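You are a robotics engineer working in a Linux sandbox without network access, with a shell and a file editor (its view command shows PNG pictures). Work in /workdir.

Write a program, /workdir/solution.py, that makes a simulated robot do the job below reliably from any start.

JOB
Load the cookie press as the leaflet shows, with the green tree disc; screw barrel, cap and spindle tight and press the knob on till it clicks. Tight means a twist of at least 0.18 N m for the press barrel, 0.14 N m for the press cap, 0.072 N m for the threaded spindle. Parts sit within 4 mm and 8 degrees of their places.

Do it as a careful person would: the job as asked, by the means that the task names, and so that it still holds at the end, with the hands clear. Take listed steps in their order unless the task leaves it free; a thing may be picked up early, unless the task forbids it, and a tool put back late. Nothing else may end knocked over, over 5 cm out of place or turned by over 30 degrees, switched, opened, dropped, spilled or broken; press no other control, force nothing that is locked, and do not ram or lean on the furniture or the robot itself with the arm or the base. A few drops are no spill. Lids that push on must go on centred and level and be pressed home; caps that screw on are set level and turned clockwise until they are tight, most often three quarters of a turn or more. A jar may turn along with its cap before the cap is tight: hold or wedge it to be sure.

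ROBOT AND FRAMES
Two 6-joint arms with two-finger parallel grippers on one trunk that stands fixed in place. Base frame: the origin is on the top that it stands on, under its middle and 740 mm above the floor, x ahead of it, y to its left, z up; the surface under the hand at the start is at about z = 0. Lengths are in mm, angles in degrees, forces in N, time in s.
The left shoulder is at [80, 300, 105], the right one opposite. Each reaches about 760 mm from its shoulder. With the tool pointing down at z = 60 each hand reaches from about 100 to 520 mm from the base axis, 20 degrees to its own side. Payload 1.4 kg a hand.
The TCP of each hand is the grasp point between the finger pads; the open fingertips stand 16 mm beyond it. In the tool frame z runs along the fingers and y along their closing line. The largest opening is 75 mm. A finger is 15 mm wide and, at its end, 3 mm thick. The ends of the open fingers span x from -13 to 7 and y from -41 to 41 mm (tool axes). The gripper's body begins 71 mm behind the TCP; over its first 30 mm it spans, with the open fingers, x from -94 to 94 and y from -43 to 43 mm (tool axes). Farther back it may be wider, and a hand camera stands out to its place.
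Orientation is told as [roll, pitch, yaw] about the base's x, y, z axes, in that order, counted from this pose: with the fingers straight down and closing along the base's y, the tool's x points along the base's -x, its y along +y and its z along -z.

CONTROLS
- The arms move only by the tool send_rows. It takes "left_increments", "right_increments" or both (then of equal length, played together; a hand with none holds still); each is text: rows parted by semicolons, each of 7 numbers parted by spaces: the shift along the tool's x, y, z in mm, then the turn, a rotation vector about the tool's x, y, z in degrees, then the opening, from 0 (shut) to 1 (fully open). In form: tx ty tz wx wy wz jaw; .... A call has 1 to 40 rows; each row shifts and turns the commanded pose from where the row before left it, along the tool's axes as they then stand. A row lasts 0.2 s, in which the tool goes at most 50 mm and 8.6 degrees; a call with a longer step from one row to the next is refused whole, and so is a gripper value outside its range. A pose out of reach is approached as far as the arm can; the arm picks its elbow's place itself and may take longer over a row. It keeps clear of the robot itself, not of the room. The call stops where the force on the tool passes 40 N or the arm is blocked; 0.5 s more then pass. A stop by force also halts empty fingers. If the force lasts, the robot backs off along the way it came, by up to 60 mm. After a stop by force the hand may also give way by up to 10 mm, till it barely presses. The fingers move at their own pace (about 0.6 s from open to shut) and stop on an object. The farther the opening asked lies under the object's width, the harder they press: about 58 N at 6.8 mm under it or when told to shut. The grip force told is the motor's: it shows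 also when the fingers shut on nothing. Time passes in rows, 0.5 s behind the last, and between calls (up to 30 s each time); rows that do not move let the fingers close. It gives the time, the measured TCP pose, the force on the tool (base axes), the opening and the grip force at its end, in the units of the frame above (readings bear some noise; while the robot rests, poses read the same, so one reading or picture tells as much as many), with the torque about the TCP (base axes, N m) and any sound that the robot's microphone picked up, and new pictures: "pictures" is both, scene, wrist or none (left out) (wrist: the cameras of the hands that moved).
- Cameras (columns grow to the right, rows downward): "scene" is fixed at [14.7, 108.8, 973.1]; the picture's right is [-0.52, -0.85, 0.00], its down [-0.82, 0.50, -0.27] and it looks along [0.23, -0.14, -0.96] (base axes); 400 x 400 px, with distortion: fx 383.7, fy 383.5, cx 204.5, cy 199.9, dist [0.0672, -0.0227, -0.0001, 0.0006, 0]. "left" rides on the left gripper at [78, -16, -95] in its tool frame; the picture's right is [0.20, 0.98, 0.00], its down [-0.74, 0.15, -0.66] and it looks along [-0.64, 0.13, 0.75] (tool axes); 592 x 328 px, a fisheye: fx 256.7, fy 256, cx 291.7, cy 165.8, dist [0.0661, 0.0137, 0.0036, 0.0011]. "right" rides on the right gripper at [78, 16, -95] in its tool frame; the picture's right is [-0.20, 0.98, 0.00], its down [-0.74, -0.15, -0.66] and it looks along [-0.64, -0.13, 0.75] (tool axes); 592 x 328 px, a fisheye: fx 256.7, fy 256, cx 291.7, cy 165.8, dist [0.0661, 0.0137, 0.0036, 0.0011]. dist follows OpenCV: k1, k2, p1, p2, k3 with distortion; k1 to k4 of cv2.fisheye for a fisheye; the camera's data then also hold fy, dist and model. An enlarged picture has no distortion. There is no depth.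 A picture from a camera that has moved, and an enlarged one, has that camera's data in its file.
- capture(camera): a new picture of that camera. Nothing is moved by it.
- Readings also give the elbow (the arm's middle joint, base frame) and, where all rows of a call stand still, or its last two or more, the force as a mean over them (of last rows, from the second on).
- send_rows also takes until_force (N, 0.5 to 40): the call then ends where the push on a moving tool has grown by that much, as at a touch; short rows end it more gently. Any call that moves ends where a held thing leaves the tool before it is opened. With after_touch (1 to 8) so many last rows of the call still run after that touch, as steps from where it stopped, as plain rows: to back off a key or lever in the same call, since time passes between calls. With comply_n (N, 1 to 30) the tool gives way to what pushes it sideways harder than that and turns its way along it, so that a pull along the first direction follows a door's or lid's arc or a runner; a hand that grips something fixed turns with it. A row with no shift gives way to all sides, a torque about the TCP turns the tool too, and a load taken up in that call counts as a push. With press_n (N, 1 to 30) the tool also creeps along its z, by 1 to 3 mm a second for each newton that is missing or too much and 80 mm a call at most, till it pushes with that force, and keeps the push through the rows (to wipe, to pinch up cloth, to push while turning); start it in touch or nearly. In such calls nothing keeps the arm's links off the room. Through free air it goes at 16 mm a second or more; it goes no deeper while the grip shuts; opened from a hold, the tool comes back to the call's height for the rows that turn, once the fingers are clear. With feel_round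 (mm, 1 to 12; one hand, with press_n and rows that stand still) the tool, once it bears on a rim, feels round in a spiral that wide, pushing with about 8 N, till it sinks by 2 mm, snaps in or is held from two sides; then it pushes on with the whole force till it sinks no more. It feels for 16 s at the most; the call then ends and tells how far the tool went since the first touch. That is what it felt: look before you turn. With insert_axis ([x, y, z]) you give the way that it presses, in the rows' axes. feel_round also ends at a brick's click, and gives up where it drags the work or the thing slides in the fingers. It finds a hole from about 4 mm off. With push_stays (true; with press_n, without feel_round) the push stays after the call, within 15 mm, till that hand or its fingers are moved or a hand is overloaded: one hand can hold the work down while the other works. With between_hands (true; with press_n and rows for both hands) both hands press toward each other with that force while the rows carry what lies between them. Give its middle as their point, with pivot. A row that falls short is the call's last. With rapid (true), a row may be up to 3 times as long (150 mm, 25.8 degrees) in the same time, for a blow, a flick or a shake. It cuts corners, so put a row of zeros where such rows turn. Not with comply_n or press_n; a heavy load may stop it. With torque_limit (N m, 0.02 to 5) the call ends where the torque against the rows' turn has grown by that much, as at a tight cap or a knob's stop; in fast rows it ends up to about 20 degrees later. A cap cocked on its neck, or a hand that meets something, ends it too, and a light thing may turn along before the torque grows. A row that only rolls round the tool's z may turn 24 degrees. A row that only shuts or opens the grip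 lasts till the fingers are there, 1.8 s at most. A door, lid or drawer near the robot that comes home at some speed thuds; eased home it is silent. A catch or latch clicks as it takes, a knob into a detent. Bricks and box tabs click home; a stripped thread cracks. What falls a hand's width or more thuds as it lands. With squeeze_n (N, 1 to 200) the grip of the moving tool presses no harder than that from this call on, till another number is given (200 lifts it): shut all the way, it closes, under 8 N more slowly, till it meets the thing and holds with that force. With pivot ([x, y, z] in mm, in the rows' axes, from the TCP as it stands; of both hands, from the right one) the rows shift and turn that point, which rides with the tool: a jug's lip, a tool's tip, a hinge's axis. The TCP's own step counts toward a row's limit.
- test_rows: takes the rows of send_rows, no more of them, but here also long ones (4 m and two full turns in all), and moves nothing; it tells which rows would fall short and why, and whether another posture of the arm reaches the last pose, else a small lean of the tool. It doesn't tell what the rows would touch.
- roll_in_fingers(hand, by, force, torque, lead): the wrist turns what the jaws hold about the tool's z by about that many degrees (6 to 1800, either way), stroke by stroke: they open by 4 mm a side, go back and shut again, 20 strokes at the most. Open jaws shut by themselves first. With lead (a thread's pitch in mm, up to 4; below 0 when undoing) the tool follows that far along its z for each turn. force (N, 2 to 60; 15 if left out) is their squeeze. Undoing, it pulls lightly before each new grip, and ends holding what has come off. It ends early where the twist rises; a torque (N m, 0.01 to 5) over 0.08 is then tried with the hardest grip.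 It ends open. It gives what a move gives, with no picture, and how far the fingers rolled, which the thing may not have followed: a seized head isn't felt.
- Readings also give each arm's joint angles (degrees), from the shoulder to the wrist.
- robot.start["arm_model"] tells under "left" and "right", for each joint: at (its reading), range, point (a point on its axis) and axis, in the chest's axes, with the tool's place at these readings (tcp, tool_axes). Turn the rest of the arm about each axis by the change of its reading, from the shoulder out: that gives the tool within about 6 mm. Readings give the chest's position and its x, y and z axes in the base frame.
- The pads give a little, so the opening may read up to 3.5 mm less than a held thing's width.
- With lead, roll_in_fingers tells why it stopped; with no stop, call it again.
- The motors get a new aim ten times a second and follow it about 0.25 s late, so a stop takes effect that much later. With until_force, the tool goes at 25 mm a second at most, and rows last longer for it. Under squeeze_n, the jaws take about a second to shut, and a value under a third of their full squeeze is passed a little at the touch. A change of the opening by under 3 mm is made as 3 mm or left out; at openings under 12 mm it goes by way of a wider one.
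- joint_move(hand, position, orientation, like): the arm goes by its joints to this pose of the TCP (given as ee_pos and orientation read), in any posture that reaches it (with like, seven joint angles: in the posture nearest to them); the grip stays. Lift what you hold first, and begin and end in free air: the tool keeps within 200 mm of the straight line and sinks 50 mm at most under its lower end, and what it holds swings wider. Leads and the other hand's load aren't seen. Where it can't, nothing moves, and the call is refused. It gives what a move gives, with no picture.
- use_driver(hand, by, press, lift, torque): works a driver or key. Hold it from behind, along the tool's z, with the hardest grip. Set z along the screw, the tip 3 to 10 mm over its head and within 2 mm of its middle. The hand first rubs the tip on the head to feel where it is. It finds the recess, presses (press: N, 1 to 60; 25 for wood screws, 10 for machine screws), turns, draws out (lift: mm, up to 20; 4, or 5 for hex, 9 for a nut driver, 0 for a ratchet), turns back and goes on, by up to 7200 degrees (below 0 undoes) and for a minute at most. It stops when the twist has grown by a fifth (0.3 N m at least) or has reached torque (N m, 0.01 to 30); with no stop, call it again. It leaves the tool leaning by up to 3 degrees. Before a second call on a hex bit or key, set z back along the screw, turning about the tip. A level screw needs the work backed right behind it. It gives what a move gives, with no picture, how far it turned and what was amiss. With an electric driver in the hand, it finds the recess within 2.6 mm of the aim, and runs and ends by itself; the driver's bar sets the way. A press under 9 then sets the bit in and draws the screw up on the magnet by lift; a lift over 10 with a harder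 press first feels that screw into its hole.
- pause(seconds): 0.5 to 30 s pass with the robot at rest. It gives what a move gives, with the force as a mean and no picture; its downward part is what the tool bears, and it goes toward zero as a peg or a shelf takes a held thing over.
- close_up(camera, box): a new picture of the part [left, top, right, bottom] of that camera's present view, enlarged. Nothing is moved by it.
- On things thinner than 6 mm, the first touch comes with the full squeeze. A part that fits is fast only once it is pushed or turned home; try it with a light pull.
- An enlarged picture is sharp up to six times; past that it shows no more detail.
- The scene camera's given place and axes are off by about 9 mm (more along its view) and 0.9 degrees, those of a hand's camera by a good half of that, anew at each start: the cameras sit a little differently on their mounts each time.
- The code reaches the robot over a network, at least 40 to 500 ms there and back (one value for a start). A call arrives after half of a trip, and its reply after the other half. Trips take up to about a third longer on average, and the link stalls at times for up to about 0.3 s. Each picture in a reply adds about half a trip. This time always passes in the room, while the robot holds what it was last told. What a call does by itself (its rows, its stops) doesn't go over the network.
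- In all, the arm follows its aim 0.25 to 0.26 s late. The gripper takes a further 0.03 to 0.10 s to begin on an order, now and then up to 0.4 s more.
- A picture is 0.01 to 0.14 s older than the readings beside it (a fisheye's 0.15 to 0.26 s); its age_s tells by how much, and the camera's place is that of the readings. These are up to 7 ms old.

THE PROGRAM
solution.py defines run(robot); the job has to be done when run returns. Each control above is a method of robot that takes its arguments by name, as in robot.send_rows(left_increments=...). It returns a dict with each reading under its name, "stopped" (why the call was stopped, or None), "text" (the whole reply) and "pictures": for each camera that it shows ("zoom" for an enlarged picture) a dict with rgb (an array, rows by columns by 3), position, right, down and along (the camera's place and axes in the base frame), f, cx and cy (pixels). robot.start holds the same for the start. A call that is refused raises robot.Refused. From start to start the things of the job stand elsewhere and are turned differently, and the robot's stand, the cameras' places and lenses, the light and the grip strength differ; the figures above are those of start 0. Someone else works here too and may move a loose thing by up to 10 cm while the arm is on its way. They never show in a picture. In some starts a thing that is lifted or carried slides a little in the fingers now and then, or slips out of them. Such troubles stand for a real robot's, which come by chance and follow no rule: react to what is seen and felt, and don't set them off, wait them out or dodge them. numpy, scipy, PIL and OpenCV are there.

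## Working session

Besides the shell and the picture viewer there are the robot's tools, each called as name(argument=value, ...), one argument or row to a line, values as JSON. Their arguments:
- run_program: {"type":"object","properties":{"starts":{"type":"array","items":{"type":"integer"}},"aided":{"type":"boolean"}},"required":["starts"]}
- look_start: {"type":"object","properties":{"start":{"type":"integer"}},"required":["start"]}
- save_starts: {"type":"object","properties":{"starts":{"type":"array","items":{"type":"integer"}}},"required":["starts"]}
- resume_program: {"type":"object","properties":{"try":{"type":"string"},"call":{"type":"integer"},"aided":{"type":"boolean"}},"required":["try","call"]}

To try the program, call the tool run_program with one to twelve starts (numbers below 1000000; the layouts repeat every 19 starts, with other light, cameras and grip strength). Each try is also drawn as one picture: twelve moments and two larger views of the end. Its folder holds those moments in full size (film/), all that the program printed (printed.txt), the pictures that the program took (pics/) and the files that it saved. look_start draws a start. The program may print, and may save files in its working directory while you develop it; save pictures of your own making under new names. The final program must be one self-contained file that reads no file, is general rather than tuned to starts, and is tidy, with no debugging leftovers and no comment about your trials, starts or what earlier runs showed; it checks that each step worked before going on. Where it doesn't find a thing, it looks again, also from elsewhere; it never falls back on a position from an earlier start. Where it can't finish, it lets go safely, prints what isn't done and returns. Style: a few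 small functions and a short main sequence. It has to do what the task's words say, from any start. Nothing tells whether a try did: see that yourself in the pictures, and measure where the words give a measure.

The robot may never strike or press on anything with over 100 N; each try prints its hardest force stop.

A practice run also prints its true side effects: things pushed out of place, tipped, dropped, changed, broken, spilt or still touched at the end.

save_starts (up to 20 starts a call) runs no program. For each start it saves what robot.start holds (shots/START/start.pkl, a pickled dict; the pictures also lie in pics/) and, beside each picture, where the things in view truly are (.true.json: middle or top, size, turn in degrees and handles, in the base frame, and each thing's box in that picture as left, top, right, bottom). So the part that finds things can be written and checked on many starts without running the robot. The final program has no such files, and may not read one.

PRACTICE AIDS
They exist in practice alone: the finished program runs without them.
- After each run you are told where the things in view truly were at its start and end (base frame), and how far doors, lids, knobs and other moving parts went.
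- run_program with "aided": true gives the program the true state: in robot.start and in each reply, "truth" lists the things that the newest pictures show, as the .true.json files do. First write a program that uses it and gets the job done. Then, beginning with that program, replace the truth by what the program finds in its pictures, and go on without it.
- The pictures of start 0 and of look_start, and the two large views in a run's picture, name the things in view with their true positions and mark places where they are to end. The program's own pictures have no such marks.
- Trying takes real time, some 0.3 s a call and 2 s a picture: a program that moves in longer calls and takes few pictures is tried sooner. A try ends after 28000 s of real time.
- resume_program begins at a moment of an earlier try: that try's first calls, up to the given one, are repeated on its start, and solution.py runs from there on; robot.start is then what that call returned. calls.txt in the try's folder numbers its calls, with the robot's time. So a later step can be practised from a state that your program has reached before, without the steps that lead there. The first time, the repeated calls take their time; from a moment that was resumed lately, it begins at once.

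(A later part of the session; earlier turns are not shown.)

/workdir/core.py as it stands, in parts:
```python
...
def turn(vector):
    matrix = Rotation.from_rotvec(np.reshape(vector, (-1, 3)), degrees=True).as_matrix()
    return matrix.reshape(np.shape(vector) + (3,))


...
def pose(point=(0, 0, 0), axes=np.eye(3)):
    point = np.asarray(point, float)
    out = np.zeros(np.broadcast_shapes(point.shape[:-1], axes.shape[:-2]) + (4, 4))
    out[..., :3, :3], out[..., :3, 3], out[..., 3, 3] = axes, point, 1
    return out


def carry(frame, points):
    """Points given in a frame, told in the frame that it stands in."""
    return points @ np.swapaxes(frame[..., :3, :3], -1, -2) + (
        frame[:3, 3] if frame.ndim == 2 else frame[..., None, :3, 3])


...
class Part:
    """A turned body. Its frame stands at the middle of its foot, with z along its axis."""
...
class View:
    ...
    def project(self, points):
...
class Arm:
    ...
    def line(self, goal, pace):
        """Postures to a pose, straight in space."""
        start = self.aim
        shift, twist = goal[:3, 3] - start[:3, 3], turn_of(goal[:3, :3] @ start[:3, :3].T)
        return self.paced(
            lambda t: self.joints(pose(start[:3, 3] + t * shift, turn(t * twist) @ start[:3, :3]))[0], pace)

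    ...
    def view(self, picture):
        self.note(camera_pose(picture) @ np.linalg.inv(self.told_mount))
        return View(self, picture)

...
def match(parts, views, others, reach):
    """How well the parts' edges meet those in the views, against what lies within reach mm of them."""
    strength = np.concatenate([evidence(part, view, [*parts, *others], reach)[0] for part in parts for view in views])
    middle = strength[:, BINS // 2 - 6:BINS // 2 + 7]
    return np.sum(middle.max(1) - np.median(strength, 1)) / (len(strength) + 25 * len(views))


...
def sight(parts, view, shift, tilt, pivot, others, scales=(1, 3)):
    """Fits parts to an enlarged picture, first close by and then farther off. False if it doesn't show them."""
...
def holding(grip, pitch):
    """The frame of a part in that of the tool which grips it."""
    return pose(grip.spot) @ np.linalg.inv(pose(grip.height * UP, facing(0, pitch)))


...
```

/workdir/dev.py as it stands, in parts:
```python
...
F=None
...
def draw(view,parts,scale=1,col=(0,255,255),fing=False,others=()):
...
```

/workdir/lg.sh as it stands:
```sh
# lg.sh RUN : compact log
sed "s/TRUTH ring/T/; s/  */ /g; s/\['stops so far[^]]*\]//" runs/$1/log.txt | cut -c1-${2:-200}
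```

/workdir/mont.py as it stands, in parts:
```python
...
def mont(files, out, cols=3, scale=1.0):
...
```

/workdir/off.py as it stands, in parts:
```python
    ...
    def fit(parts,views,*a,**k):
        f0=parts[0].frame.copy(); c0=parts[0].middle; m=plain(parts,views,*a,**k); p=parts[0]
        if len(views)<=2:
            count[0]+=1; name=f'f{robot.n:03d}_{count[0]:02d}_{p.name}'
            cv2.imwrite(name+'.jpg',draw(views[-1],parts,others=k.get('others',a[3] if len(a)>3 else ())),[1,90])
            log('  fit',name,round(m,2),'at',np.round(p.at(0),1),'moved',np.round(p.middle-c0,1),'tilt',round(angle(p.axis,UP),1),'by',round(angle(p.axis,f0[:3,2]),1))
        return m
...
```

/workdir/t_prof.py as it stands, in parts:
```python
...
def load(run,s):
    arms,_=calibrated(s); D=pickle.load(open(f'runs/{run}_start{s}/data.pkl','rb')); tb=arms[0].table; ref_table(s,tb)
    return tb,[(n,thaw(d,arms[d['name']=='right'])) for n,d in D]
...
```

View /workdir/tmp/m.png

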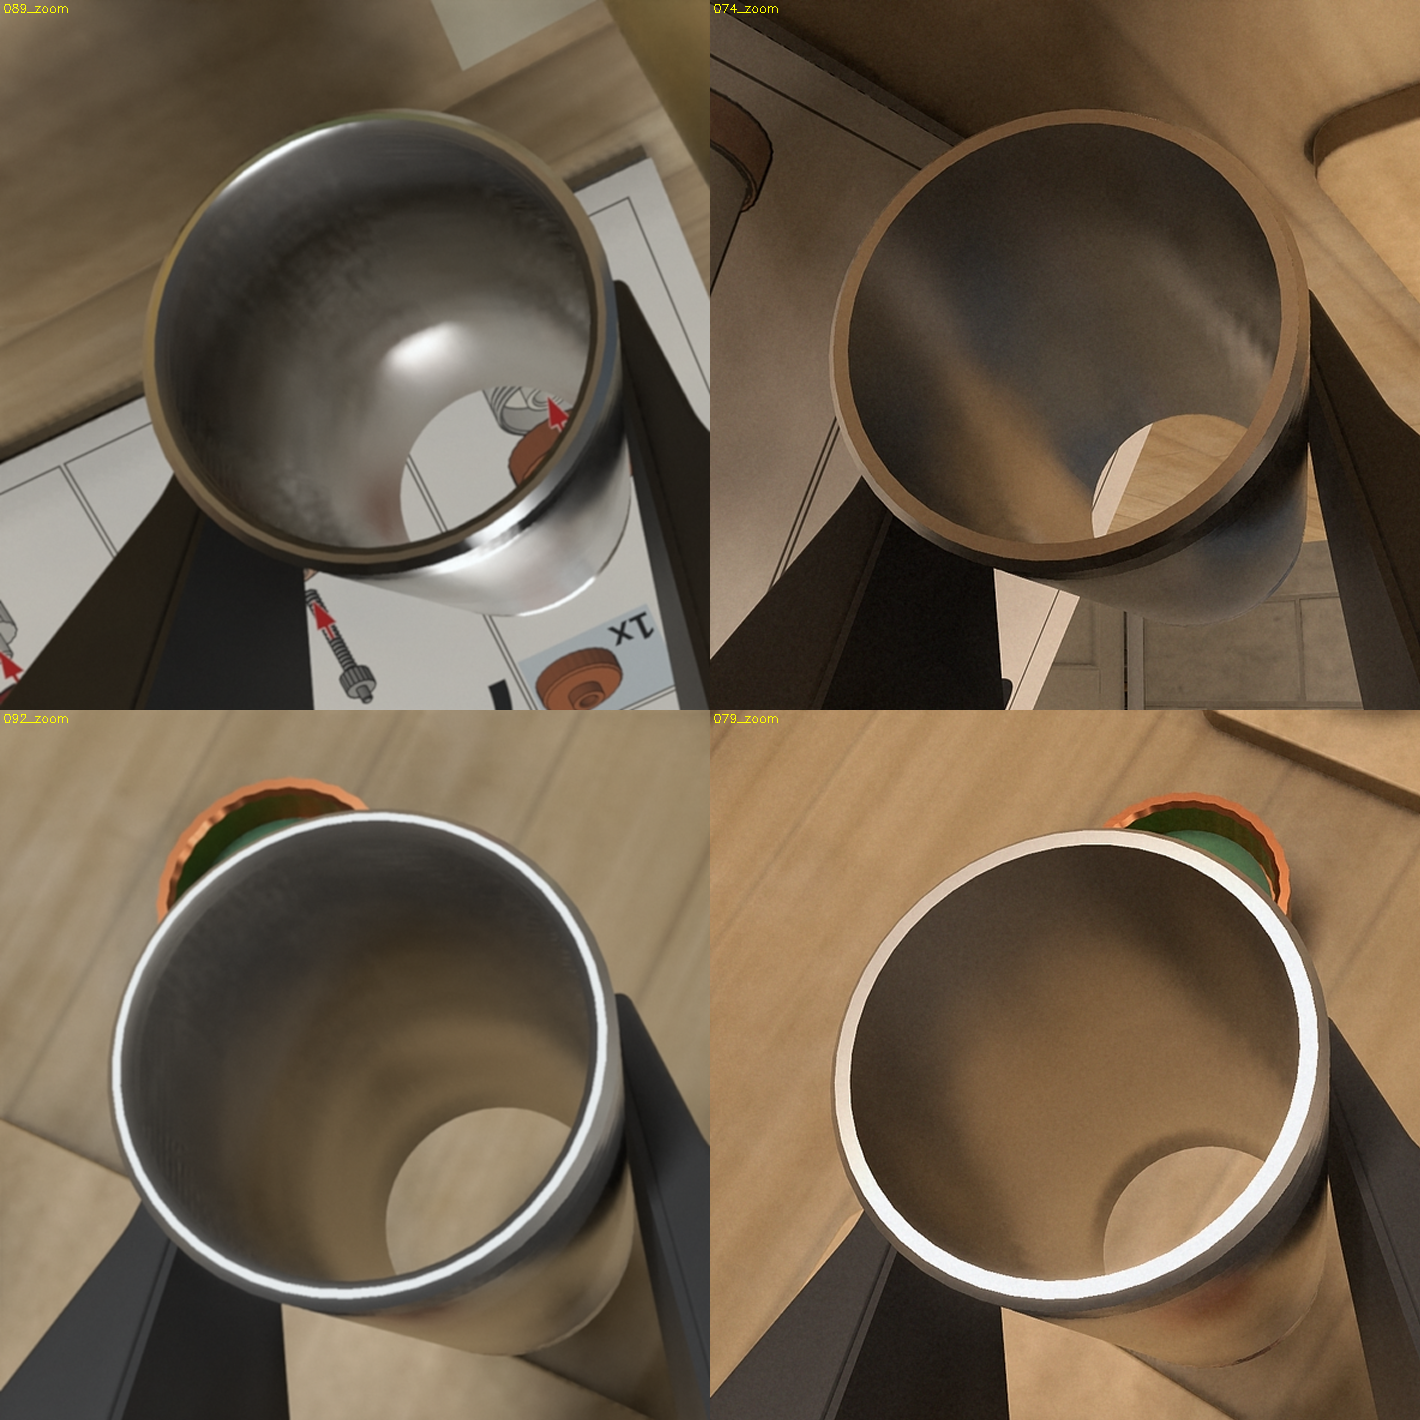

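```bash
cd /workdir
sh lg.sh 024_start9 170 | grep -v "^ #" | sed -n '/KNOB/,/search/p' | head -30;  for s in 2 11; do echo == $s; sh lg.sh 024_start$s 150 | grep -v "^ #" | sed -n '/DOUGH/,$p' | grep -v "fit .*ring" | awk '/fit .*(cap|spindle)/{n++; if(n%4) next} /stroke/{m++; if(m>6&&m<22) next} /astray/{k++; if(k>22&&k<38) next} {print}' | cut -c1-140 | grep -v "fit .*\(dough\|piston\)"; done
```

```text
>> assemble 678 KNOB cpu 142
<< stance right score 14.9 pitch 35
 fit f680_167_knob [0.58, 0.58] at [ 160.9 -166.7 10.6] moved [ 3.6 -12.3 -1. ] tilt 1.0 by 2.1 | T [ 160. -176. 18.] t0 y88
<< stance right score 13.9 pitch 35
 fit f682_168_knob [0.53, 0.53] at [ 159.5 -168.6 10.4] moved [-1.3 -1.8 -0.2] tilt 1.4 by 0.7 | T [ 160. -176. 18.] t0 y88
 fit f688_169_knob [0.62, 0.62] at [ 159.7 -168. 61.1] moved [-0.5 0.4 -0.1] tilt 1.5 by 0.3 | T [ 159. -176. 69.] t0 y88
>> put_in 688 knob
 fit f690_170_knob [0.66, 0.65] at [105.7 -67.5 243. ] moved [ 0. 0.1 -0.1] tilt 0.4 by 0.1 | T [ -2. 2. 250.] t1 y46
 fit f690_171_ring [0.53, 0.53] at [104.2 -68.1 2.3] moved [ 0.2 0.6 -1.3] tilt 0.3 by 0.3 | T [106. -75. 11.] t0 y165
 fit f693_172_knob [0.62, 0.62] at [105.8 -68.5 228.5] moved [ 0. 0.1 -0.1] tilt 0.1 by 0.0 | T [ -2. 1. 236.] t1 y46
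 fit f693_173_ring [0.51, 0.51] at [104.1 -66.8 2.1] moved [-1.3 1.5 -0.1] tilt 0.4 by 0.4 | T [106. -75. 11.] t0 y165
<< astray [ 1.4 226.3 0.1] | T [ -2. 1. 236.] t1 y46
 fit f696_174_knob [0.64, 0.64] at [105.9 -67. 227.9] moved [0. 0. 0.] tilt 0.2 by 0.1 | T [ -2. 2. 235.] t1 y46
 fit f696_175_ring [0.49, 0.49] at [104.2 -66.9 2. ] moved [-1.5 0.2 -0.2] tilt 0.5 by 0.5 | T [106. -75. 11.] t0 y165
<< astray [ 0.1 226. 0.2] | T [ -2. 2. 235.] t1 y46
 fit f698_176_knob [0.64, 0.64] at [105.5 -64.9 212.5] moved [-0. 0. 0.] tilt 0.6 by 0.0 | T [ -2. 4. 220.] t1 y46
 fit f698_177_ring [0.37, 0.31] at [104.3 -63.9 2.5] moved [-1.6 3.1 0.6] tilt 0.4 by 0.4 | T [106. -75. 11.] t0 y165
<< astray [0.6 0.5 0.6] | T [ -2. 4. 220.] t1 y46
 fit f700_178_knob [0.64, 0.64] at [106. -60.5 212.8] moved [-0. -0. -0.] tilt 0.9 by 0.0 | T [ -1. 8. 220.] t1 y46
 fit f700_179_ring [0.33, 0.34] at [105.3 -61. 3.1] moved [-0.3 3.3 0.6] tilt 0.1 by 0.1 | T [106. -75. 11.] t0 y165
<< astray [0.6 0.1 0.9] | T [ -1. 8. 220.] t1 y46
 fit f708_180_ring [0.33, 0.33] at [106.9 -62.5 7.5] moved [ 1.1 -1.4 4.3] tilt 0.1 by 0.1 | T [106. -75. 11.] t0 y165
 fit f708_181_knob [0.31, 0.64] at [106.1 -67.5 210.9] moved [-1. -5.1 -6.1] tilt 1.0 by 1.0 | T [ -1. 2. 218.] t0 y45
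<< astray [ 5.2 -6.1 1. ] | T [ -1. 2. 218.] t0 y45
!! knob: the knob sits -6 mm high and 1 degrees askew
<< stance left score 15.0 pitch 35
 fit f712_182_knob [0.63, 0.62] at [106.8 -74.1 211.4] moved [ 0.7 -6.5 0.5] tilt 1.1 by 0.6 | T [ -1. 2. 218.] t0 y45
!! knob: the knob is not where it should be
>> search 717 knob
== 2
>> assemble 198 DOUGH cpu 81
<< stance left score 15.5 pitch 28
>> put_in 207 dough
<< astray [ 1.1 123.1 0.2] | T [ -2. 0. 162.] t1 y-163
<< astray [ 1.5 123. 0.3] | T [ -1. 2. 162.] t1 y-163
<< astray [ 1.4 124.2 0.6] | T [ 0. 0. 164.] t1 y-163
<< astray [ 1.1 123.6 0.5] | T [ -1. -1. 163.] t1 y-163
<< astray [0.8 1.5 0.4] | T [ 0. 0. 146.] t1 y-163
<< astray [1.1 1.9 0.4] | T [ 0. 0. 100.] t1 y-163
<< assemble | T [ 1. 0. 52.] t0 y-163
>> assemble 236 PISTON cpu 88
<< stance right score 16.0 pitch 12
<< stance right score 16.0 pitch 12
>> put_in 248 piston
<< astray [ 1.4 122.8 0.3] | T [ 0. -1. 134.] t1 y-154
<< astray [ 0.9 123.2 0.1] | T [ -1. -1. 135.] t1 y-154
<< astray [ 0.4 123. 0.2] | T [ -1. 1. 135.] t1 y-154
<< astray [0.7 1.3 3.8] | T [ -1. 0. 117.] t4 y-153
<< astray [ 0.6 -2.2 0.2] | T [ -1. 0. 100.] t1 y-152
<< astray [0.7 0.5 1.4] | T [ -1. 0. 103.] t0 y-152
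<< assemble | T [ -1. 0. 103.] t0 y-152
>> assemble 273 CAP cpu 97
<< stance right score 16.0 pitch 12
>> put_in 280 cap
 fit f288_080_cap [0.64, 0.64] at [225.1 -37.6 124.5] moved [-0. 0. 0.] tilt 0.2 by 0.1 | T [ 0. 0. 136.] t1 y-93
<< astray [ 0.4 124.5 0.2] | T [ 0. 0. 136.] t1 y-93
<< astray [0.2 0.9 0.4] | T [ -1. 0. 123.] t1 y-93
<< astray [0.2 0.1 0.7] | T [ 0. 0. 123.] t0 y-93
<< sweep right pitch 12 start 132.0 span 150
<< astray [1.4 2.5 0. ] | T [ 0. 0. 123.] t0 y-93
<< stroke 150 deg [0.09 0.1 0.11 0.12 0.15 0.11] F [-2.5 -6.1 0.2] | T [228. -34. 11.] t0 y-137
 fit f310_088_cap [0.66, 0.66] at [223.9 -39.7 110.9] moved [-2.4 1.5 0.2] tilt 0.7 by 0.7 | T [ 0. 0. 122.] t0 y117
<< astray [0.9 1.5 0. ] | T [ 0. 0. 122.] t0 y117
<< stroke 150 deg [0.09 0.1 0.1 0.14 0.13 0.15] F [-2.7 -5.1 -1. ] | T [228. -34. 11.] t0 y-137
<< astray [ 1. -0. 0.] | T [ 0. 0. 121.] t0 y-32
<< stroke 150 deg [0.1 0.07 0.11 0.15 0.13 0.09] F [2.6 5.7 2.9] | T [227. -33. 11.] t0 y-138
<< astray [ 1. -0.2 0. ] | T [ 0. 0. 120.] t0 y178
<< stroke 125 deg [0.09 0.08 0.1 0.1 0.27 0.38] F [-0.8 -1.9 0. ] | T [222. -34. 11.] t0 y-154
<< astray [ 0.6 -1. 0. ] | T [ 0. 0. 119.] t0 y53
<< assemble | T [ 0. 0. 119.] t0 y53
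>> assemble 349 SPINDLE cpu 111
<< stance right score 16.0 pitch 30
 fit f351_096_spindle [0.5, 0.5] at [ 316.8 -255.1 8.4] moved [ 1.7 0.7 -1.5] tilt 0.5 by 0.3 | T [ 327. -247. 62.] t0 y-89
>> put_in 356 spindle
<< astray [ 1.6 138.6 0.1] | T [ -2. -3. 192.] t1 y-28
 fit f370_102_spindle [0.4, 0.4] at [217.2 -37.2 139.1] moved [ 0. 0.1 -0.1] tilt 0.3 by 0.0 | T [ -1. -1. 192.] t1 y-28
<< astray [ 0.9 137.4 0.3] | T [ -1. -1. 192.] t1 y-28
 fit f388_110_spindle [0.41, 0.41] at [217.4 -36.4 138.6] moved [-0. 1.1 0. ] tilt 0.2 by 0.6 | T [ -3. 0. 191.] t1 y-30
 fit f409_118_spindle [0.39, 0.39] at [219. -38.2 139.8] moved [-0.1 0.7 -0.3] tilt 0.3 by 0.3 | T [ 0. -2. 192.] t1 y-30
<< stroke 90 deg [0.12 0.1 0.08 0.13] F [0.5 2.3 3.2] | T [222. -35. 11.] t1 y-158
<< sweep right pitch 30 start 102.0 span 90
<< stroke 90 deg [0.08 0.05 0.06 0.11] F [-0.5 -4.3 0.4] | T [222. -36. 11.] t0 y-158
 fit f433_126_spindle [0.44, 0.45] at [219.3 -41.1 127.2] moved [-0.7 0.3 0.1] tilt 0.9 by 0.9 | T [ 0. 0. 180.] t0 y150
 fit f478_134_spindle [0.45, 0.46] at [219.3 -42.1 123.5] moved [-0.5 0.9 -0.1] tilt 1.0 by 1.0 | T [ 0. 0. 176.] t0 y149
<< astray [1.2 9.5 0. ] | T [ 0. 0. 176.] t0 y149
<< astray [0.9 8.6 0. ] | T [ 0. 0. 175.] t0 y60
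<< astray [1.1 7.7 0. ] | T [ 0. 0. 174.] t0 y-30
<< astray [0.9 6.9 0. ] | T [ 0. 0. 173.] t0 y-120
 fit f523_142_spindle [0.44, 0.45] at [218.2 -45.6 119. ] moved [-0. -0.1 0.1] tilt 0.9 by 0.9 | T [ 0. 0. 172.] t0 y149
<< astray [0.9 5.7 0. ] | T [ 0. 0. 172.] t0 y149
<< astray [0.9 4.9 0. ] | T [ 0. 0. 171.] t0 y59
<< astray [0.9 3.6 0. ] | T [ 0. 0. 170.] t0 y-31
<< astray [0.9 2.7 0. ] | T [ 0. 0. 169.] t0 y-121
 fit f569_150_spindle [0.42, 0.43] at [218.3 -47.6 115.3] moved [1.4 1.7 0.4] tilt 0.8 by 0.8 | T [ 0. 0. 168.] t0 y149
<< astray [0.8 1.9 0. ] | T [ 0. 0. 168.] t0 y149
<< astray [0.8 0.9 0. ] | T [ 0. 0. 167.] t0 y59
<< astray [0.9 0. 0. ] | T [ 0. 0. 166.] t0 y-31
<< astray [ 0.9 -0.4 0. ] | T [ 0. 0. 166.] t0 y-121
<< stroke 68 deg [0.21 0.19 0.2 0.18 0.27 0.25] F [-0.2 -1.1 1.5] | T [214. -40. 11.] t0 y50
 fit f612_158_spindle [0.45, 0.46] at [211. -45.1 113.2] moved [-2. 1.8 1. ] tilt 0.8 by 0.8 | T [ 0. 0. 166.] t0 y173
<< astray [ 0.7 -0.2 0. ] | T [ 0. 0. 166.] t0 y173
<< assemble | T [ 0. 0. 166.] t0 y173
>> assemble 613 KNOB cpu 162
<< stance right score 15.4 pitch 28
 fit f615_160_knob [0.56, 0.56] at [ 236.2 -223.7 9.6] moved [ 1.4 -0.9 -2.2] tilt 0.7 by 1.1 | T [ 245. -216. 18.] t0 y-45
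 fit f622_161_knob [0.62, 0.62] at [ 237.5 -222.5 61.2] moved [ 0.1 0.9 -0.5] tilt 0.3 by 0.2 | T [ 245. -215. 70.] t0 y-45
>> put_in 622 knob
 fit f624_162_knob [0.62, 0.62] at [210.5 -43.5 241.4] moved [-0. 0. 0.] tilt 0.4 by 0.1 | T [ -3. 1. 250.] t1 y33
 fit f630_164_knob [0.6, 0.59] at [212.3 -44.3 225.9] moved [ 0. 0.1 -0. ] tilt 0.3 by 0.1 | T [ -2. 0. 235.] t1 y33
<< astray [ 1.4 225.1 0.3] | T [ -2. 0. 235.] t1 y33
 fit f634_166_knob [0.61, 0.61] at [213.6 -44. 227. ] moved [ 0. -0. -0.] tilt 0.2 by 0.1 | T [ -1. 1. 236.] t1 y33
<< astray [ 0.7 226.4 0.2] | T [ -1. 1. 236.] t1 y33
 fit f636_168_knob [0.62, 0.61] at [213.9 -44.4 210.7] moved [-0. 0.1 -0. ] tilt 0.3 by 0.1 | T [ 0. 0. 220.] t1 y33
<< astray [ 0.8 -0.7 0.3] | T [ 0. 0. 220.] t1 y33
 fit f638_170_knob [0.62, 0.62] at [213.4 -44.2 210.8] moved [-0. -0.1 0. ] tilt 0.5 by 0.1 | T [ 0. 0. 220.] t1 y33
<< astray [ 1.6 -1. 0.5] | T [ 0. 0. 220.] t1 y33
 fit f646_173_knob [0.64, 0.64] at [213.3 -44.6 209.4] moved [ 0.8 0.6 -2.1] tilt 0.7 by 0.7 | T [ 0. 0. 218.] t0 y33
<< astray [ 0.9 -2.1 0.7] | T [ 0. 0. 218.] t0 y33
<< assemble | T [ 0. 0. 218.] t0 y33
!! The press is loaded, tight and has its knob on.
END 647 1117.9 cpu 170
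== 11
>> assemble 104 DOUGH cpu 49
<< stance left score 15.5 pitch 28
>> put_in 116 dough
<< astray [ 1.5 121.5 0.2] | T [ 3. -1. 161.] t1 y-56
<< astray [ 1.9 124.2 0.2] | T [ 2. -2. 162.] t1 y-56
<< astray [ 0.7 123.1 0.1] | T [ 1. 0. 161.] t1 y-57
<< astray [ 2.5 -1. 0.3] | T [ 2. -1. 143.] t1 y-57
<< astray [1.5 0.4 0. ] | T [ 1. -1. 98.] t1 y-57
<< assemble | T [ 2. 0. 52.] t0 y-57
>> assemble 137 PISTON cpu 56
<< stance right score 16.0 pitch 12
>> put_in 147 piston
<< astray [ 0.9 122.8 0.2] | T [ 0. 1. 134.] t1 y95
<< astray [ 1.6 121.7 0.1] | T [ 0. 0. 134.] t0 y95
<< astray [ 0.6 123.8 0.5] | T [ 1. 2. 137.] t1 y94
<< astray [1.9 0.6 0.4] | T [ 1. 2. 117.] t0 y94
<< astray [ 1.2 -1.8 0.8] | T [ 0. 1. 101.] t0 y94
<< astray [0.1 0.2 0.5] | T [ 1. 1. 103.] t0 y94
<< assemble | T [ 1. 1. 103.] t0 y94
>> assemble 169 CAP cpu 66
<< stance right score 15.4 pitch 12
>> put_in 177 cap
 fit f185_062_cap [0.68, 0.67] at [212.1 -8.9 126.7] moved [-0.1 -0. 0. ] tilt 0.4 by 0.1 | T [ -1. 2. 137.] t1 y92
<< astray [ 1.5 123.1 0.4] | T [ -1. 2. 137.] t1 y92
<< astray [ 1.5 122.6 0.1] | T [ -1. 2. 137.] t0 y92
<< astray [ 0.3 123.4 0.1] | T [ 0. 2. 138.] t0 y92
<< astray [ 1.6 -9.6 0.2] | T [ 1. 1. 121.] t0 y92
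 fit f195_071_cap [0.65, 0.65] at [214. -10.9 108.4] moved [-0.8 0.6 0.5] tilt 0.5 by 0.5 | T [ 0. 1. 118.] t0 y93
<< astray [1.1 0.5 0.5] | T [ 0. 1. 118.] t0 y93
<< sweep right pitch 12 start 138.0 span 150
<< astray [ 2.8 -6.4 0. ] | T [ 0. 1. 118.] t0 y93
<< stroke 150 deg [0.2 0.25 0.31 0.28 0.34 0.35] F [-2.7 -2.8 -0.8] | T [218. -4. 11.] t0 y-126
<< astray [ 0.8 -6.5 0. ] | T [ 1. 0. 118.] t0 y-57
<< assemble | T [ 1. 0. 118.] t0 y-57
>> assemble 211 SPINDLE cpu 79
<< stance right score 16.0 pitch 30
 fit f220_077_spindle [0.52, 0.51] at [ 326.5 -259.4 59.2] moved [ 0.5 0.7 -0.3] tilt 0.7 by 0.4 | T [ 339. -250. 111.] t1 y-90
>> put_in 220 spindle
<< astray [ 0.8 137.8 0.3] | T [ 0. 0. 192.] t1 y-24
<< astray [ 0.7 -0.6 1.1] | T [ -1. 0. 181.] t1 y-24
<< stroke 90 deg [0.09 0.11 0.1 0.08] F [ 0.3 -0.8 -1.4] | T [218. -4. 11.] t0 y-126
 fit f237_085_spindle [0.58, 0.58] at [211.4 -10.4 128.3] moved [ 0.5 0.1 -1.9] tilt 1.0 by 1.0 | T [ -1. -1. 180.] t0 y-114
<< astray [ 0.4 -1.9 1. ] | T [ -1. -1. 180.] t0 y-114
<< sweep right pitch 30 start 108.0 span 90
<< astray [ 0.9 13.8 0. ] | T [ -1. -1. 180.] t0 y-114
<< stroke 90 deg [0.07 0.11 0.07 0.11] F [-1. -4.7 0.4] | T [218. -4. 11.] t0 y-126
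<< stroke 90 deg [0.07 0.11 0.1 0.08 0.07 0.07] F [-1. -6.2 0.2] | T [218. -4. 11.] t0 y-126
<< stroke 90 deg [0.07 0.07 0.12 0.05 0.11 0.08] F [1.6 3.4 6. ] | T [218. -4. 11.] t0 y-126
 fit f273_092_spindle [0.51, 0.51] at [214.7 -12.2 125.2] moved [ 0.3 1.1 -0.4] tilt 0.5 by 0.5 | T [ 0. -2. 178.] t0 y-25
<< stroke 90 deg [0.11 0.08 0.08 0.1 0.07 0.09] F [-0.2 -0.5 0.6] | T [218. -4. 11.] t0 y-126
 fit f319_100_spindle [0.49, 0.51] at [215.1 -12.8 121.3] moved [-0.4 2.3 -0.4] tilt 0.5 by 0.5 | T [ 1. -2. 174.] t0 y-25
 fit f364_108_spindle [0.51, 0.51] at [214.7 -13.4 117.6] moved [2. 0.4 0.1] tilt 0.6 by 0.6 | T [ 0. -2. 170.] t0 y-25
 fit f410_116_spindle [0.53, 0.53] at [214.2 -12.9 113.5] moved [ 1.5 0.7 -0.2] tilt 0.6 by 0.6 | T [ 0. -1. 166.] t0 y-25
<< astray [ 0.5 -0.6 0. ] | T [ -1. -1. 165.] t0 y-70
<< assemble | T [ -1. -1. 165.] t0 y-70
>> assemble 420 KNOB cpu 110
<< stance right score 16.0 pitch 28
 fit f422_120_knob [0.6, 0.6] at [ 225.4 -258. 11.3] moved [-0.3 -0.4 -0.5] tilt 0.7 by 1.8 | T [ 240. -250. 18.] t0 y-90
 fit f429_121_knob [0.67, 0.67] at [ 224.6 -256.8 62.1] moved [ 0.9 0.2 -0.6] tilt 0.5 by 0.2 | T [ 239. -250. 69.] t0 y-90
>> put_in 429 knob
 fit f431_122_knob [0.66, 0.66] at [215.8 -16.2 242.5] moved [-0. -0. 0.] tilt 0.3 by 0.1 | T [ 0. -2. 251.] t1 y-120
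 fit f435_124_knob [0.67, 0.67] at [215.3 -14.3 226.9] moved [ 0.1 0.1 -0.1] tilt 0.2 by 0.1 | T [ 0. -1. 236.] t1 y-120
<< astray [ 0.6 226.2 0.2] | T [ 0. -1. 236.] t1 y-120
 fit f437_126_knob [0.65, 0.65] at [213.2 -13.5 210.7] moved [-0. -0. 0.1] tilt 0.2 by 0.1 | T [ -1. 0. 219.] t1 y-120
<< astray [ 1.1 -1.3 0.2] | T [ -1. 0. 219.] t1 y-120
 fit f439_128_knob [0.66, 0.66] at [212.9 -14.6 211.8] moved [-0. 0. 0.] tilt 0.6 by 0.0 | T [ -2. -1. 220.] t1 y-120
<< astray [ 1. -0.3 0.6] | T [ -2. -1. 220.] t1 y-120
 fit f448_131_knob [0.68, 0.68] at [213.8 -15.1 209.5] moved [ 0.8 1. -2.9] tilt 0.5 by 0.5 | T [ -1. -1. 218.] t0 y-120
<< astray [ 1.2 -2.9 0.5] | T [ -1. -1. 218.] t0 y-120
<< assemble | T [ -1. -1. 218.] t0 y-120
!! The press is loaded, tight and has its knob on.
END 449 852.8 cpu 118
```

```bash
cd /workdir; sh lg.sh 024_start9 330 | grep -B4 -A1 "out of reach" | head -20; sed -n 1,60p dev.py; cat off.py
```

```text
 #149 268.1 l n4 [168.6, -8.7, 111.6] [0.2, -17.0, -115.5] F [0.0, -0.6, 24.2] [0.3, 0.17, 0.28] w 46.3 60.6 
 #150 269.5 l n4 [165.1, -5.7, 111.2] [1.2, -16.9, -140.4] F [-0.9, -2.3, 25.1] [0.42, 0.09, 0.3] w 46.3 59.6 
 #151 270.9 l n4 [166.4, -6.8, 116.3] [2.4, -16.9, -143.1] F [-0.1, -4.1, 6.9] [0.0, 0.31, 0.14] w 46.3 60.3 
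<< stroke 150 deg [0.24 0.29 0.29 0.25 0.28 0.3 ] F [-0.1 -4.1 6.9] | T [170. 1. 11.] t0 y58
 #152 272.3 l n3 [166.6, -7.8, 116.6] [2.5, -17.3, -143.0] F [0.47, -2.36, 0.9] [-0.04, -0.01, 0.03] w 63.4 0.1 ["left hand out of reach, approached as far as the arm can: row 1 (row 1: the arm can't take that pose from this posture; short by 0.0 mm and 3.0 degrees)"]
!! barrel: the left arm was stopped (out of reach)
 #153 274.0 l n6 [166.6, -7.7, 116.5] [2.5, -17.3, -143.0] F [0.32, -3.33, 1.46] [0.0, 0.03, 0.01] w 63.4 0.1 
"""dev harness: logs every call to log.txt and keeps replies in log.pkl"""
import sys; sys.path.insert(0,'/workdir')
import pickle, time, traceback, numpy as np
import core
from core import *
np.set_printoptions(precision=2,suppress=True,linewidth=220)
F=None
def log(*a):
    global F
    if F is None: F=open('log.txt','w')
    print(*a,file=F,flush=True)
def extra(r): return [l for l in r['text'].split('\n') if not l.startswith(('left_','right_','chest','clock')) and 'allow a turn' not in l and 'times; it has' not in l]
def short(n): return n.replace('press ','').replace('chilled ','').replace('threaded ','').replace('nose ','').replace(' log','').replace('tree ','')
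def truth(r): return {short(t['name']):t for t in r.get('truth',[])}
class Spy:
    def __init__(s,robot): s.robot=robot; s.start=robot.start; s.Refused=robot.Refused; s.n=0; s.clock=0; s.truth=truth(robot.start)
    def __getattr__(s,name):
        def call(**kw):
            r=getattr(s.robot,name)(**kw); s.n+=1; s.clock=r.get('clock',s.clock); s.truth.update(truth(r))
            h=[k[:-11] for k in kw if k.endswith('_increments')] or ([kw['hand']] if 'hand' in kw else [])
            o={k:v for k,v in kw.items() if not k.endswith('_increments') and k!='pictures'}
            if h:
                h=h[0]; n=kw.get(h+'_increments','').count(';')+1
                log(f' #{s.n} {s.clock} {h[0]} n{n}',o or '',r[h+'_ee_pos'],r[h+'_orientation'],'F',r.get(h+'_mean force',r[h+'_force']),r[h+'_moment'],'w',r[h+'_grip_width'],r[h+'_finger_force'],r['stopped'] or '',extra(r) or '')
            return r
        return call
def freeze(v):
    d={k:x for k,x in v.__dict__.items() if k not in ('tones','fingers','hues')}; a=d.pop('arm'); d['name']=a.name; d['offsets']=a.offsets; d['mount']=a.mount; return d
def thaw(d,arm=None):
    v=View.__new__(View); v.__dict__.update(d); v.arm=arm; v.grain=d.get('grain',1.0); return v

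def true_part(T,name,yawsign=1):
    t=T[name]; p=Part(name); c=np.array(t['centre'],float); ax=UP
    p.frame=standing(c-ax*p.height/2,ax); return p
def draw(view,parts,scale=1,col=(0,255,255),fing=False,others=()):
    im=cv2.resize(view.rgb[...,::-1].copy(),None,fx=scale,fy=scale,interpolation=cv2.INTER_CUBIC)
    if fing:
        m=cv2.resize(view.fingers.astype(np.uint8),None,fx=scale,fy=scale); cv2.drawContours(im,cv2.findContours(m,cv2.RETR_LIST,cv2.CHAIN_APPROX_NONE)[0],-1,(255,0,255),1)
    for p in parts:
        P,_=p.edges(view.eye,2.0); px=view.project(P); ok=view.clear(px)
        for b in [*parts,*others]: ok&=~b.hides(P,view.eye)
        for u in (px[ok]+0.5)*scale-0.5: cv2.circle(im,tuple(int(v) for v in u*8),6,col,-1,cv2.LINE_AA,3)
    return im
"""offline helpers"""
from dev import *
import glob, json, types
from mont import mont, scatter
def tru(s): return truth({'truth':json.load(open(f'/workdir/shots/{s%19}/pics/000_scene.true.json'))['things']})
def survey(s):
    f=glob.glob(f'/workdir/runs/00[678]_start{s}/survey.pkl')[0]
    vs,st=pickle.load(open(f,'rb')); rb=types.SimpleNamespace(start=st)
    tb=Table(); arms=[Arm(rb,'left',tb),Arm(rb,'right',tb)]
    return arms,[thaw(d,arms[d['name']=='right']) for d in vs]
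def calibrated(s):
    vs,st=pickle.load(open(f'/workdir/cal/{s}.pkl','rb')); rb=types.SimpleNamespace(start=st)
    tb=Table(); arms=[Arm(rb,'left',tb),Arm(rb,'right',tb)]; views=[thaw(d,arms[d['name']=='right']) for d in vs]
    for v in views: v.arm.offsets=v.offsets; v.arm.mount=v.mount
    return arms,views
import os
def ref_table(s,tb):
    P,G=pickle.load(open(f'/workdir/ref/{s}.pkl','rb')); T=tru(s)
    for n in P: tb.parts[n]=Part(n,frame=P[n])
    t=T['leaflet']; R=turn((t['yaw']+90)*UP); foot=np.array(t['centre'])*[1,1,0]-96*R[:,0]
    Rl=R@turn(25*Y); tb.leaflet=(G@pose(foot+Rl@[40,0,146],Rl),np.array([40,210,150]))
    for k in (-62,62): tb.fixtures.append(pillar('disc2',carry(G,(T['disc']['centre']+k*turn(T['disc']['yaw']*UP)@X)*[1,1,0]),24,24))
    return G
def setup(robot):
    s=int(os.getcwd().split('start')[-1]); robot=Spy(robot)
    vs,st=pickle.load(open(f'/workdir/cal/{s}.pkl','rb')); tb=Table(); now=robot.start; robot.start=st
    arms=[Arm(robot,'left',tb),Arm(robot,'right',tb)]; robot.start=now
    for d in vs: a=arms[d['name']=='right']; a.offsets=d['offsets']; a.mount=d['mount']
    for a in arms: a.read(now); a.order=a.reading; a.goal=a.q
    ref_table(s,tb); watch(robot); return robot,arms,tb

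def watch(robot):
    """log every single-view fit with an overlay"""
    plain=core.fit; count=[0]
    def fit(parts,views,*a,**k):
        f0=parts[0].frame.copy(); c0=parts[0].middle; m=plain(parts,views,*a,**k); p=parts[0]
        if len(views)<=2:
            count[0]+=1; name=f'f{robot.n:03d}_{count[0]:02d}_{p.name}'
            cv2.imwrite(name+'.jpg',draw(views[-1],parts,others=k.get('others',a[3] if len(a)>3 else ())),[1,90])
            log('  fit',name,round(m,2),'at',np.round(p.at(0),1),'moved',np.round(p.middle-c0,1),'tilt',round(angle(p.axis,UP),1),'by',round(angle(p.axis,f0[:3,2]),1))
        return m
    core.fit=fit
def rel(robot,*names):
    T=robot.truth; r=np.array(T['ring']['centre'])
    log('  TRUTH ring',r,T['ring']['yaw'],T['ring']['tilt'],*[f"{n} {np.array(T[n]['centre'])-r*[1,1,0]} yaw {T[n]['yaw']} tilt {T[n]['tilt']}" for n in names])

def mark(robot,arms,tb,name,**extra):
    """checkpoint for resume_program"""
    keep=[(a.robot,a.reply,a.lens) for a in arms]
    for a in arms: a.robot=None; a.reply=None
    pickle.dump((arms,tb,robot.n,robot.truth,extra),open(f'{name}.pkl','wb'))
    for a,k in zip(arms,keep): a.robot,a.reply,a.lens=k
    log('MARK',name,robot.n); print('MARK',name,robot.n)
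def resume(robot,path):
    robot=Spy(robot); arms,tb,robot.n,robot.truth,extra=pickle.load(open(f'/workdir/runs/{path}.pkl','rb'))
    for a in arms: a.robot=robot
    watch(robot); return robot,arms,tb
def trace():
    plain=Arm.send
    def send(a,postures,**k):
        r=plain(a,postures,**k); log('      order-q',postures[-1]-a.q,'goal-q',a.goal-a.q,'tcp miss',a.aim[:3,3]-a.tool[:3,3]); return r
    Arm.send=send

def torques():
    plain=Arm.send; f=open('tau.txt','w')
    def send(a,postures,**k):
        r=plain(a,postures,**k); T,P,A=a.links.forward(a.q)
        tau=np.cross(A,T[:3,3]-P)@a.force/1000+A@a.moment
        print(a.robot.n,*np.round(postures[-1]-a.q,3),*np.round(tau,3),file=f,flush=True); return r
    Arm.send=send
```

```bash
cd /workdir; cat runs/024_start2/pics/089_zoom.json; echo; cat runs/024_start2/pics/003_left.json; echo; cat t_prof.py | head -50; sed -n 60,80p runs/024_start2/calls.txt
```

```text
{"position": [205.4, 164.6, 130.4], "right": [0.2249, 0.8593, 0.4594], "down": [0.2013, -0.5023, 0.8409], "along": [0.9533, -0.0965, -0.286], "f": 871.4, "cx": 399.5, "cy": 328.0, "age_s": 0.229}
{"position": [243.4, 284.0, 255.5], "right": [-0.2071, 0.9783, -0.005], "down": [0.7383, 0.1597, 0.6552], "along": [0.6419, 0.132, -0.7554], "f": 256.7, "cx": 291.7, "cy": 165.8, "fy": 256.0, "dist": [0.0661, 0.0137, 0.0036, 0.0011], "model": "fisheye", "age_s": 0.208}
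from off import *
import sys
def load(run,s):
    arms,_=calibrated(s); D=pickle.load(open(f'runs/{run}_start{s}/data.pkl','rb')); tb=arms[0].table; ref_table(s,tb)
    return tb,[(n,thaw(d,arms[d['name']=='right'])) for n,d in D]
if __name__=='__main__':
  ims=[]
  for s in (2,):
    tb,D=load('010',s)
    for n in sys.argv[1:]:
        p=tb.parts[n]; V=[v for m,v in D if m==n]; k=2 if n=='barrel' else 0.7
        fit(p,V,[3,3,3,k,k,k]); f=p.frame.copy()
        for v in V:
            p.frame=f.copy(); m=fit(p,[v],[1,1,1,.3,.3,.3],rounds=(1,.4)); print(s,n,np.round(p.frame[:3,3]-f[:3,3],1),round(m,2),np.round(f[:3,3],1)); ims.append(draw(v,[p]))
  mont(ims,'tmp/a.png',4,0.7)
60 123.6 s send_rows
61 123.7 s close_up
62 128.8 s send_rows
63 134.5 s send_rows
64 134.6 s close_up
65 138.2 s send_rows
66 138.3 s close_up
67 140.1 s send_rows
68 141.2 s send_rows
69 143.2 s send_rows
70 145.4 s send_rows
71 147.8 s send_rows
72 147.8 s close_up
73 153.4 s send_rows
74 154.6 s send_rows
75 154.7 s close_up
76 157.2 s send_rows
77 158.4 s send_rows
78 163.5 s send_rows
79 165.7 s send_rows
80 165.8 s capture
```

```bash
cd /workdir; cat >> off.py <<'E'

def picture(path):
    p=json.load(open(path+'.json')); p['rgb']=cv2.imread(path+'.png')[...,::-1].copy(); return p
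def state(run,step):
    arms,tb,n,tr=pickle.load(open(f'/workdir/runs/{run}/at_{step}.pkl','rb')); return arms,tb
def zooms(run):
    """call number -> picture path"""
    calls=[int(l.split()[0]) for l in open(f'/workdir/runs/{run}/calls.txt') if 'close_up' in l]
    return dict(zip(calls,sorted((f[:-4] for f in glob.glob(f'/workdir/runs/{run}/pics/*_zoom.png')),key=lambda f:int(os.path.basename(f).split('_')[0]))))
E
cat > t_rim.py <<'E'
from off import *
ims=[]
for run,calls in (('024_start2',(72,75)),('024_start11',(59,62))):
    arms,tb=state(run,'barrel'); Z=zooms(run); arm=arms[1]; arm.width=46
    for c in calls:
        v=arm.view(picture(Z[c])); p=Part('barrel',frame=arm.tool@holding(GRIPS['barrel'],-55))
        sight([p],v,(2,1,2),(1,3,1),arm.tool,[]); fit([p],[v],0.5,0.5,p.frame@pose(105*UP))
        r=np.arange(19.5,25.5,0.025); a=np.arange(0,360,0.5)
        P=carry(p.frame,(r[:,None,None]*(turn(a[:,None]*UP)@X)+105*UP).reshape(-1,3)).reshape(len(r),len(a),3)
        im=cv2.remap(v.rgb[...,::-1].copy(),v.project(P).astype(np.float32),None,cv2.INTER_LINEAR)
        for k in range(20,26): cv2.line(im,(0,int((k-19.5)*40)),(10,int((k-19.5)*40)),(0,255,255))
        ims.append(im); print(carry(np.linalg.inv(p.frame),v.eye))
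mont(ims,'tmp/m.png',2,1)
E
OMP_NUM_THREADS=1 python t_rim.py
```

```text
[ 33.3   20.65 198.5 ]
[ 33.42  20.78 198.91]
[ 35.38  18.12 181.91]
[ 35.37  18.3  181.87]
```

View /workdir/tmp/m.png

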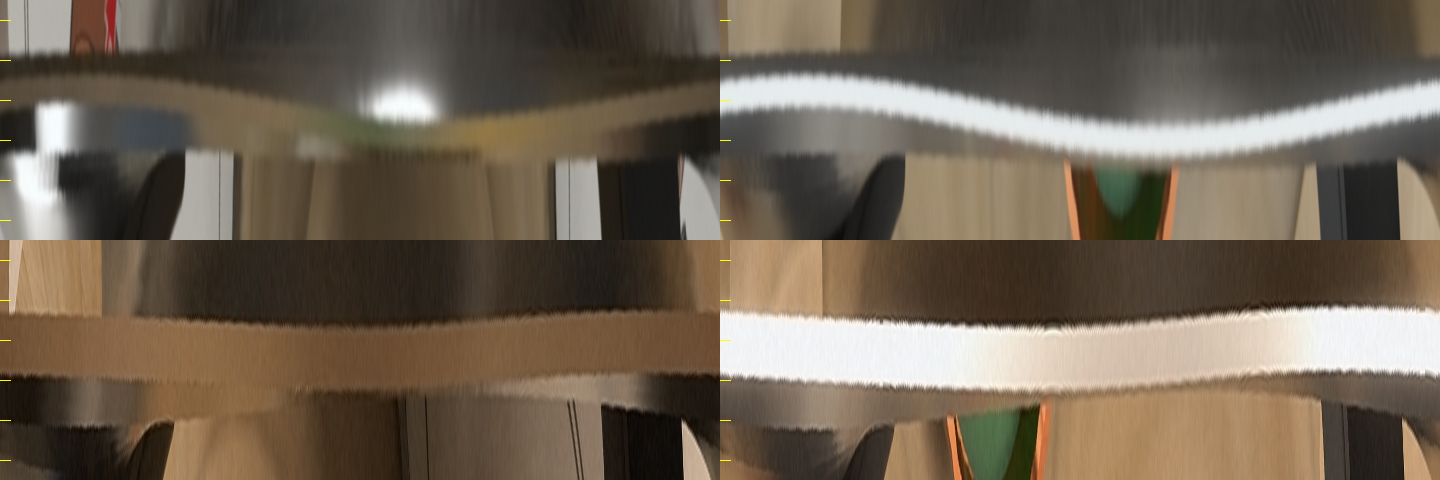

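```bash
cd /workdir; cat > t_rim.py <<'E'
from off import *
def sec(ri=21,ro=22.6,rr=23.4,zr=1.5,ch=0.8,cd=0.8,all=True):
    low=[(ro,0),(rr,zr),(ro,3),(rr,3+zr),(ro,6),(rr,6+zr),(ro,9)] if all else [(ro,0),(rr,zr),(ro,9)]
    return [(ri,0)]+low+[(r,105-h) for r,h in low[::-1]]+[(ri+ch,105),(ri,105-cd)]
if __name__=='__main__':
  ims=[];ov=[]
  for run,calls,flip in (('024_start2',(72,75),0),('024_start11',(59,62),1)):
    arms,tb=state(run,'barrel'); Z=zooms(run); arm=arms[1]; arm.width=46
    for c in calls:
        v=arm.view(picture(Z[c])); res=[]
        for fl in (1-flip,flip):
            p=Part('barrel',sec(),frame=arm.tool@holding(GRIPS['barrel'],-55)); F=pose(105*UP,turn(180*X)) if fl else np.eye(4); p.frame=p.frame@F
            sight([p],v,(2,1,2),(1,3,1),arm.tool,[]); fit([p],[v],0.5,0.5,p.frame@F@pose(105*UP)); res.append([match([p],[v],[],k) for k in (3,1.5,1)])
        print(np.round(res,2).tolist())
        ov.append(draw(v,[p]))
        r=np.arange(19.5,25.5,0.025); a=np.arange(0,360,0.5)
        P=carry(p.frame@F,(r[:,None,None]*(turn(a[:,None]*UP)@X)+105*UP).reshape(-1,3)).reshape(len(r),len(a),3)
        im=cv2.remap(v.rgb[...,::-1].copy(),v.project(P).astype(np.float32),None,cv2.INTER_LINEAR)
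        for k in range(20,26): cv2.line(im,(0,int((k-19.5)*40)),(10,int((k-19.5)*40)),(0,255,255))
        ims.append(im); print(carry(np.linalg.inv(p.frame@F),v.eye))
  mont(ims,'tmp/m.png',2,1); mont(ov,'tmp/a.png',2,1)
E
OMP_NUM_THREADS=1 python t_rim.py
```

```text
[[0.4, 0.22, 0.14], [0.39, 0.24, 0.15]]
[ 33.93  21.12 197.3 ]
[[0.39, 0.26, 0.15], [0.38, 0.25, 0.14]]
[ 33.66  21.39 197.55]
[[0.46, 0.37, 0.31], [0.5, 0.39, 0.33]]
[ 34.34  17.76 180.29]
[[0.45, 0.38, 0.3], [0.49, 0.4, 0.34]]
[ 34.65  17.52 180.28]
```

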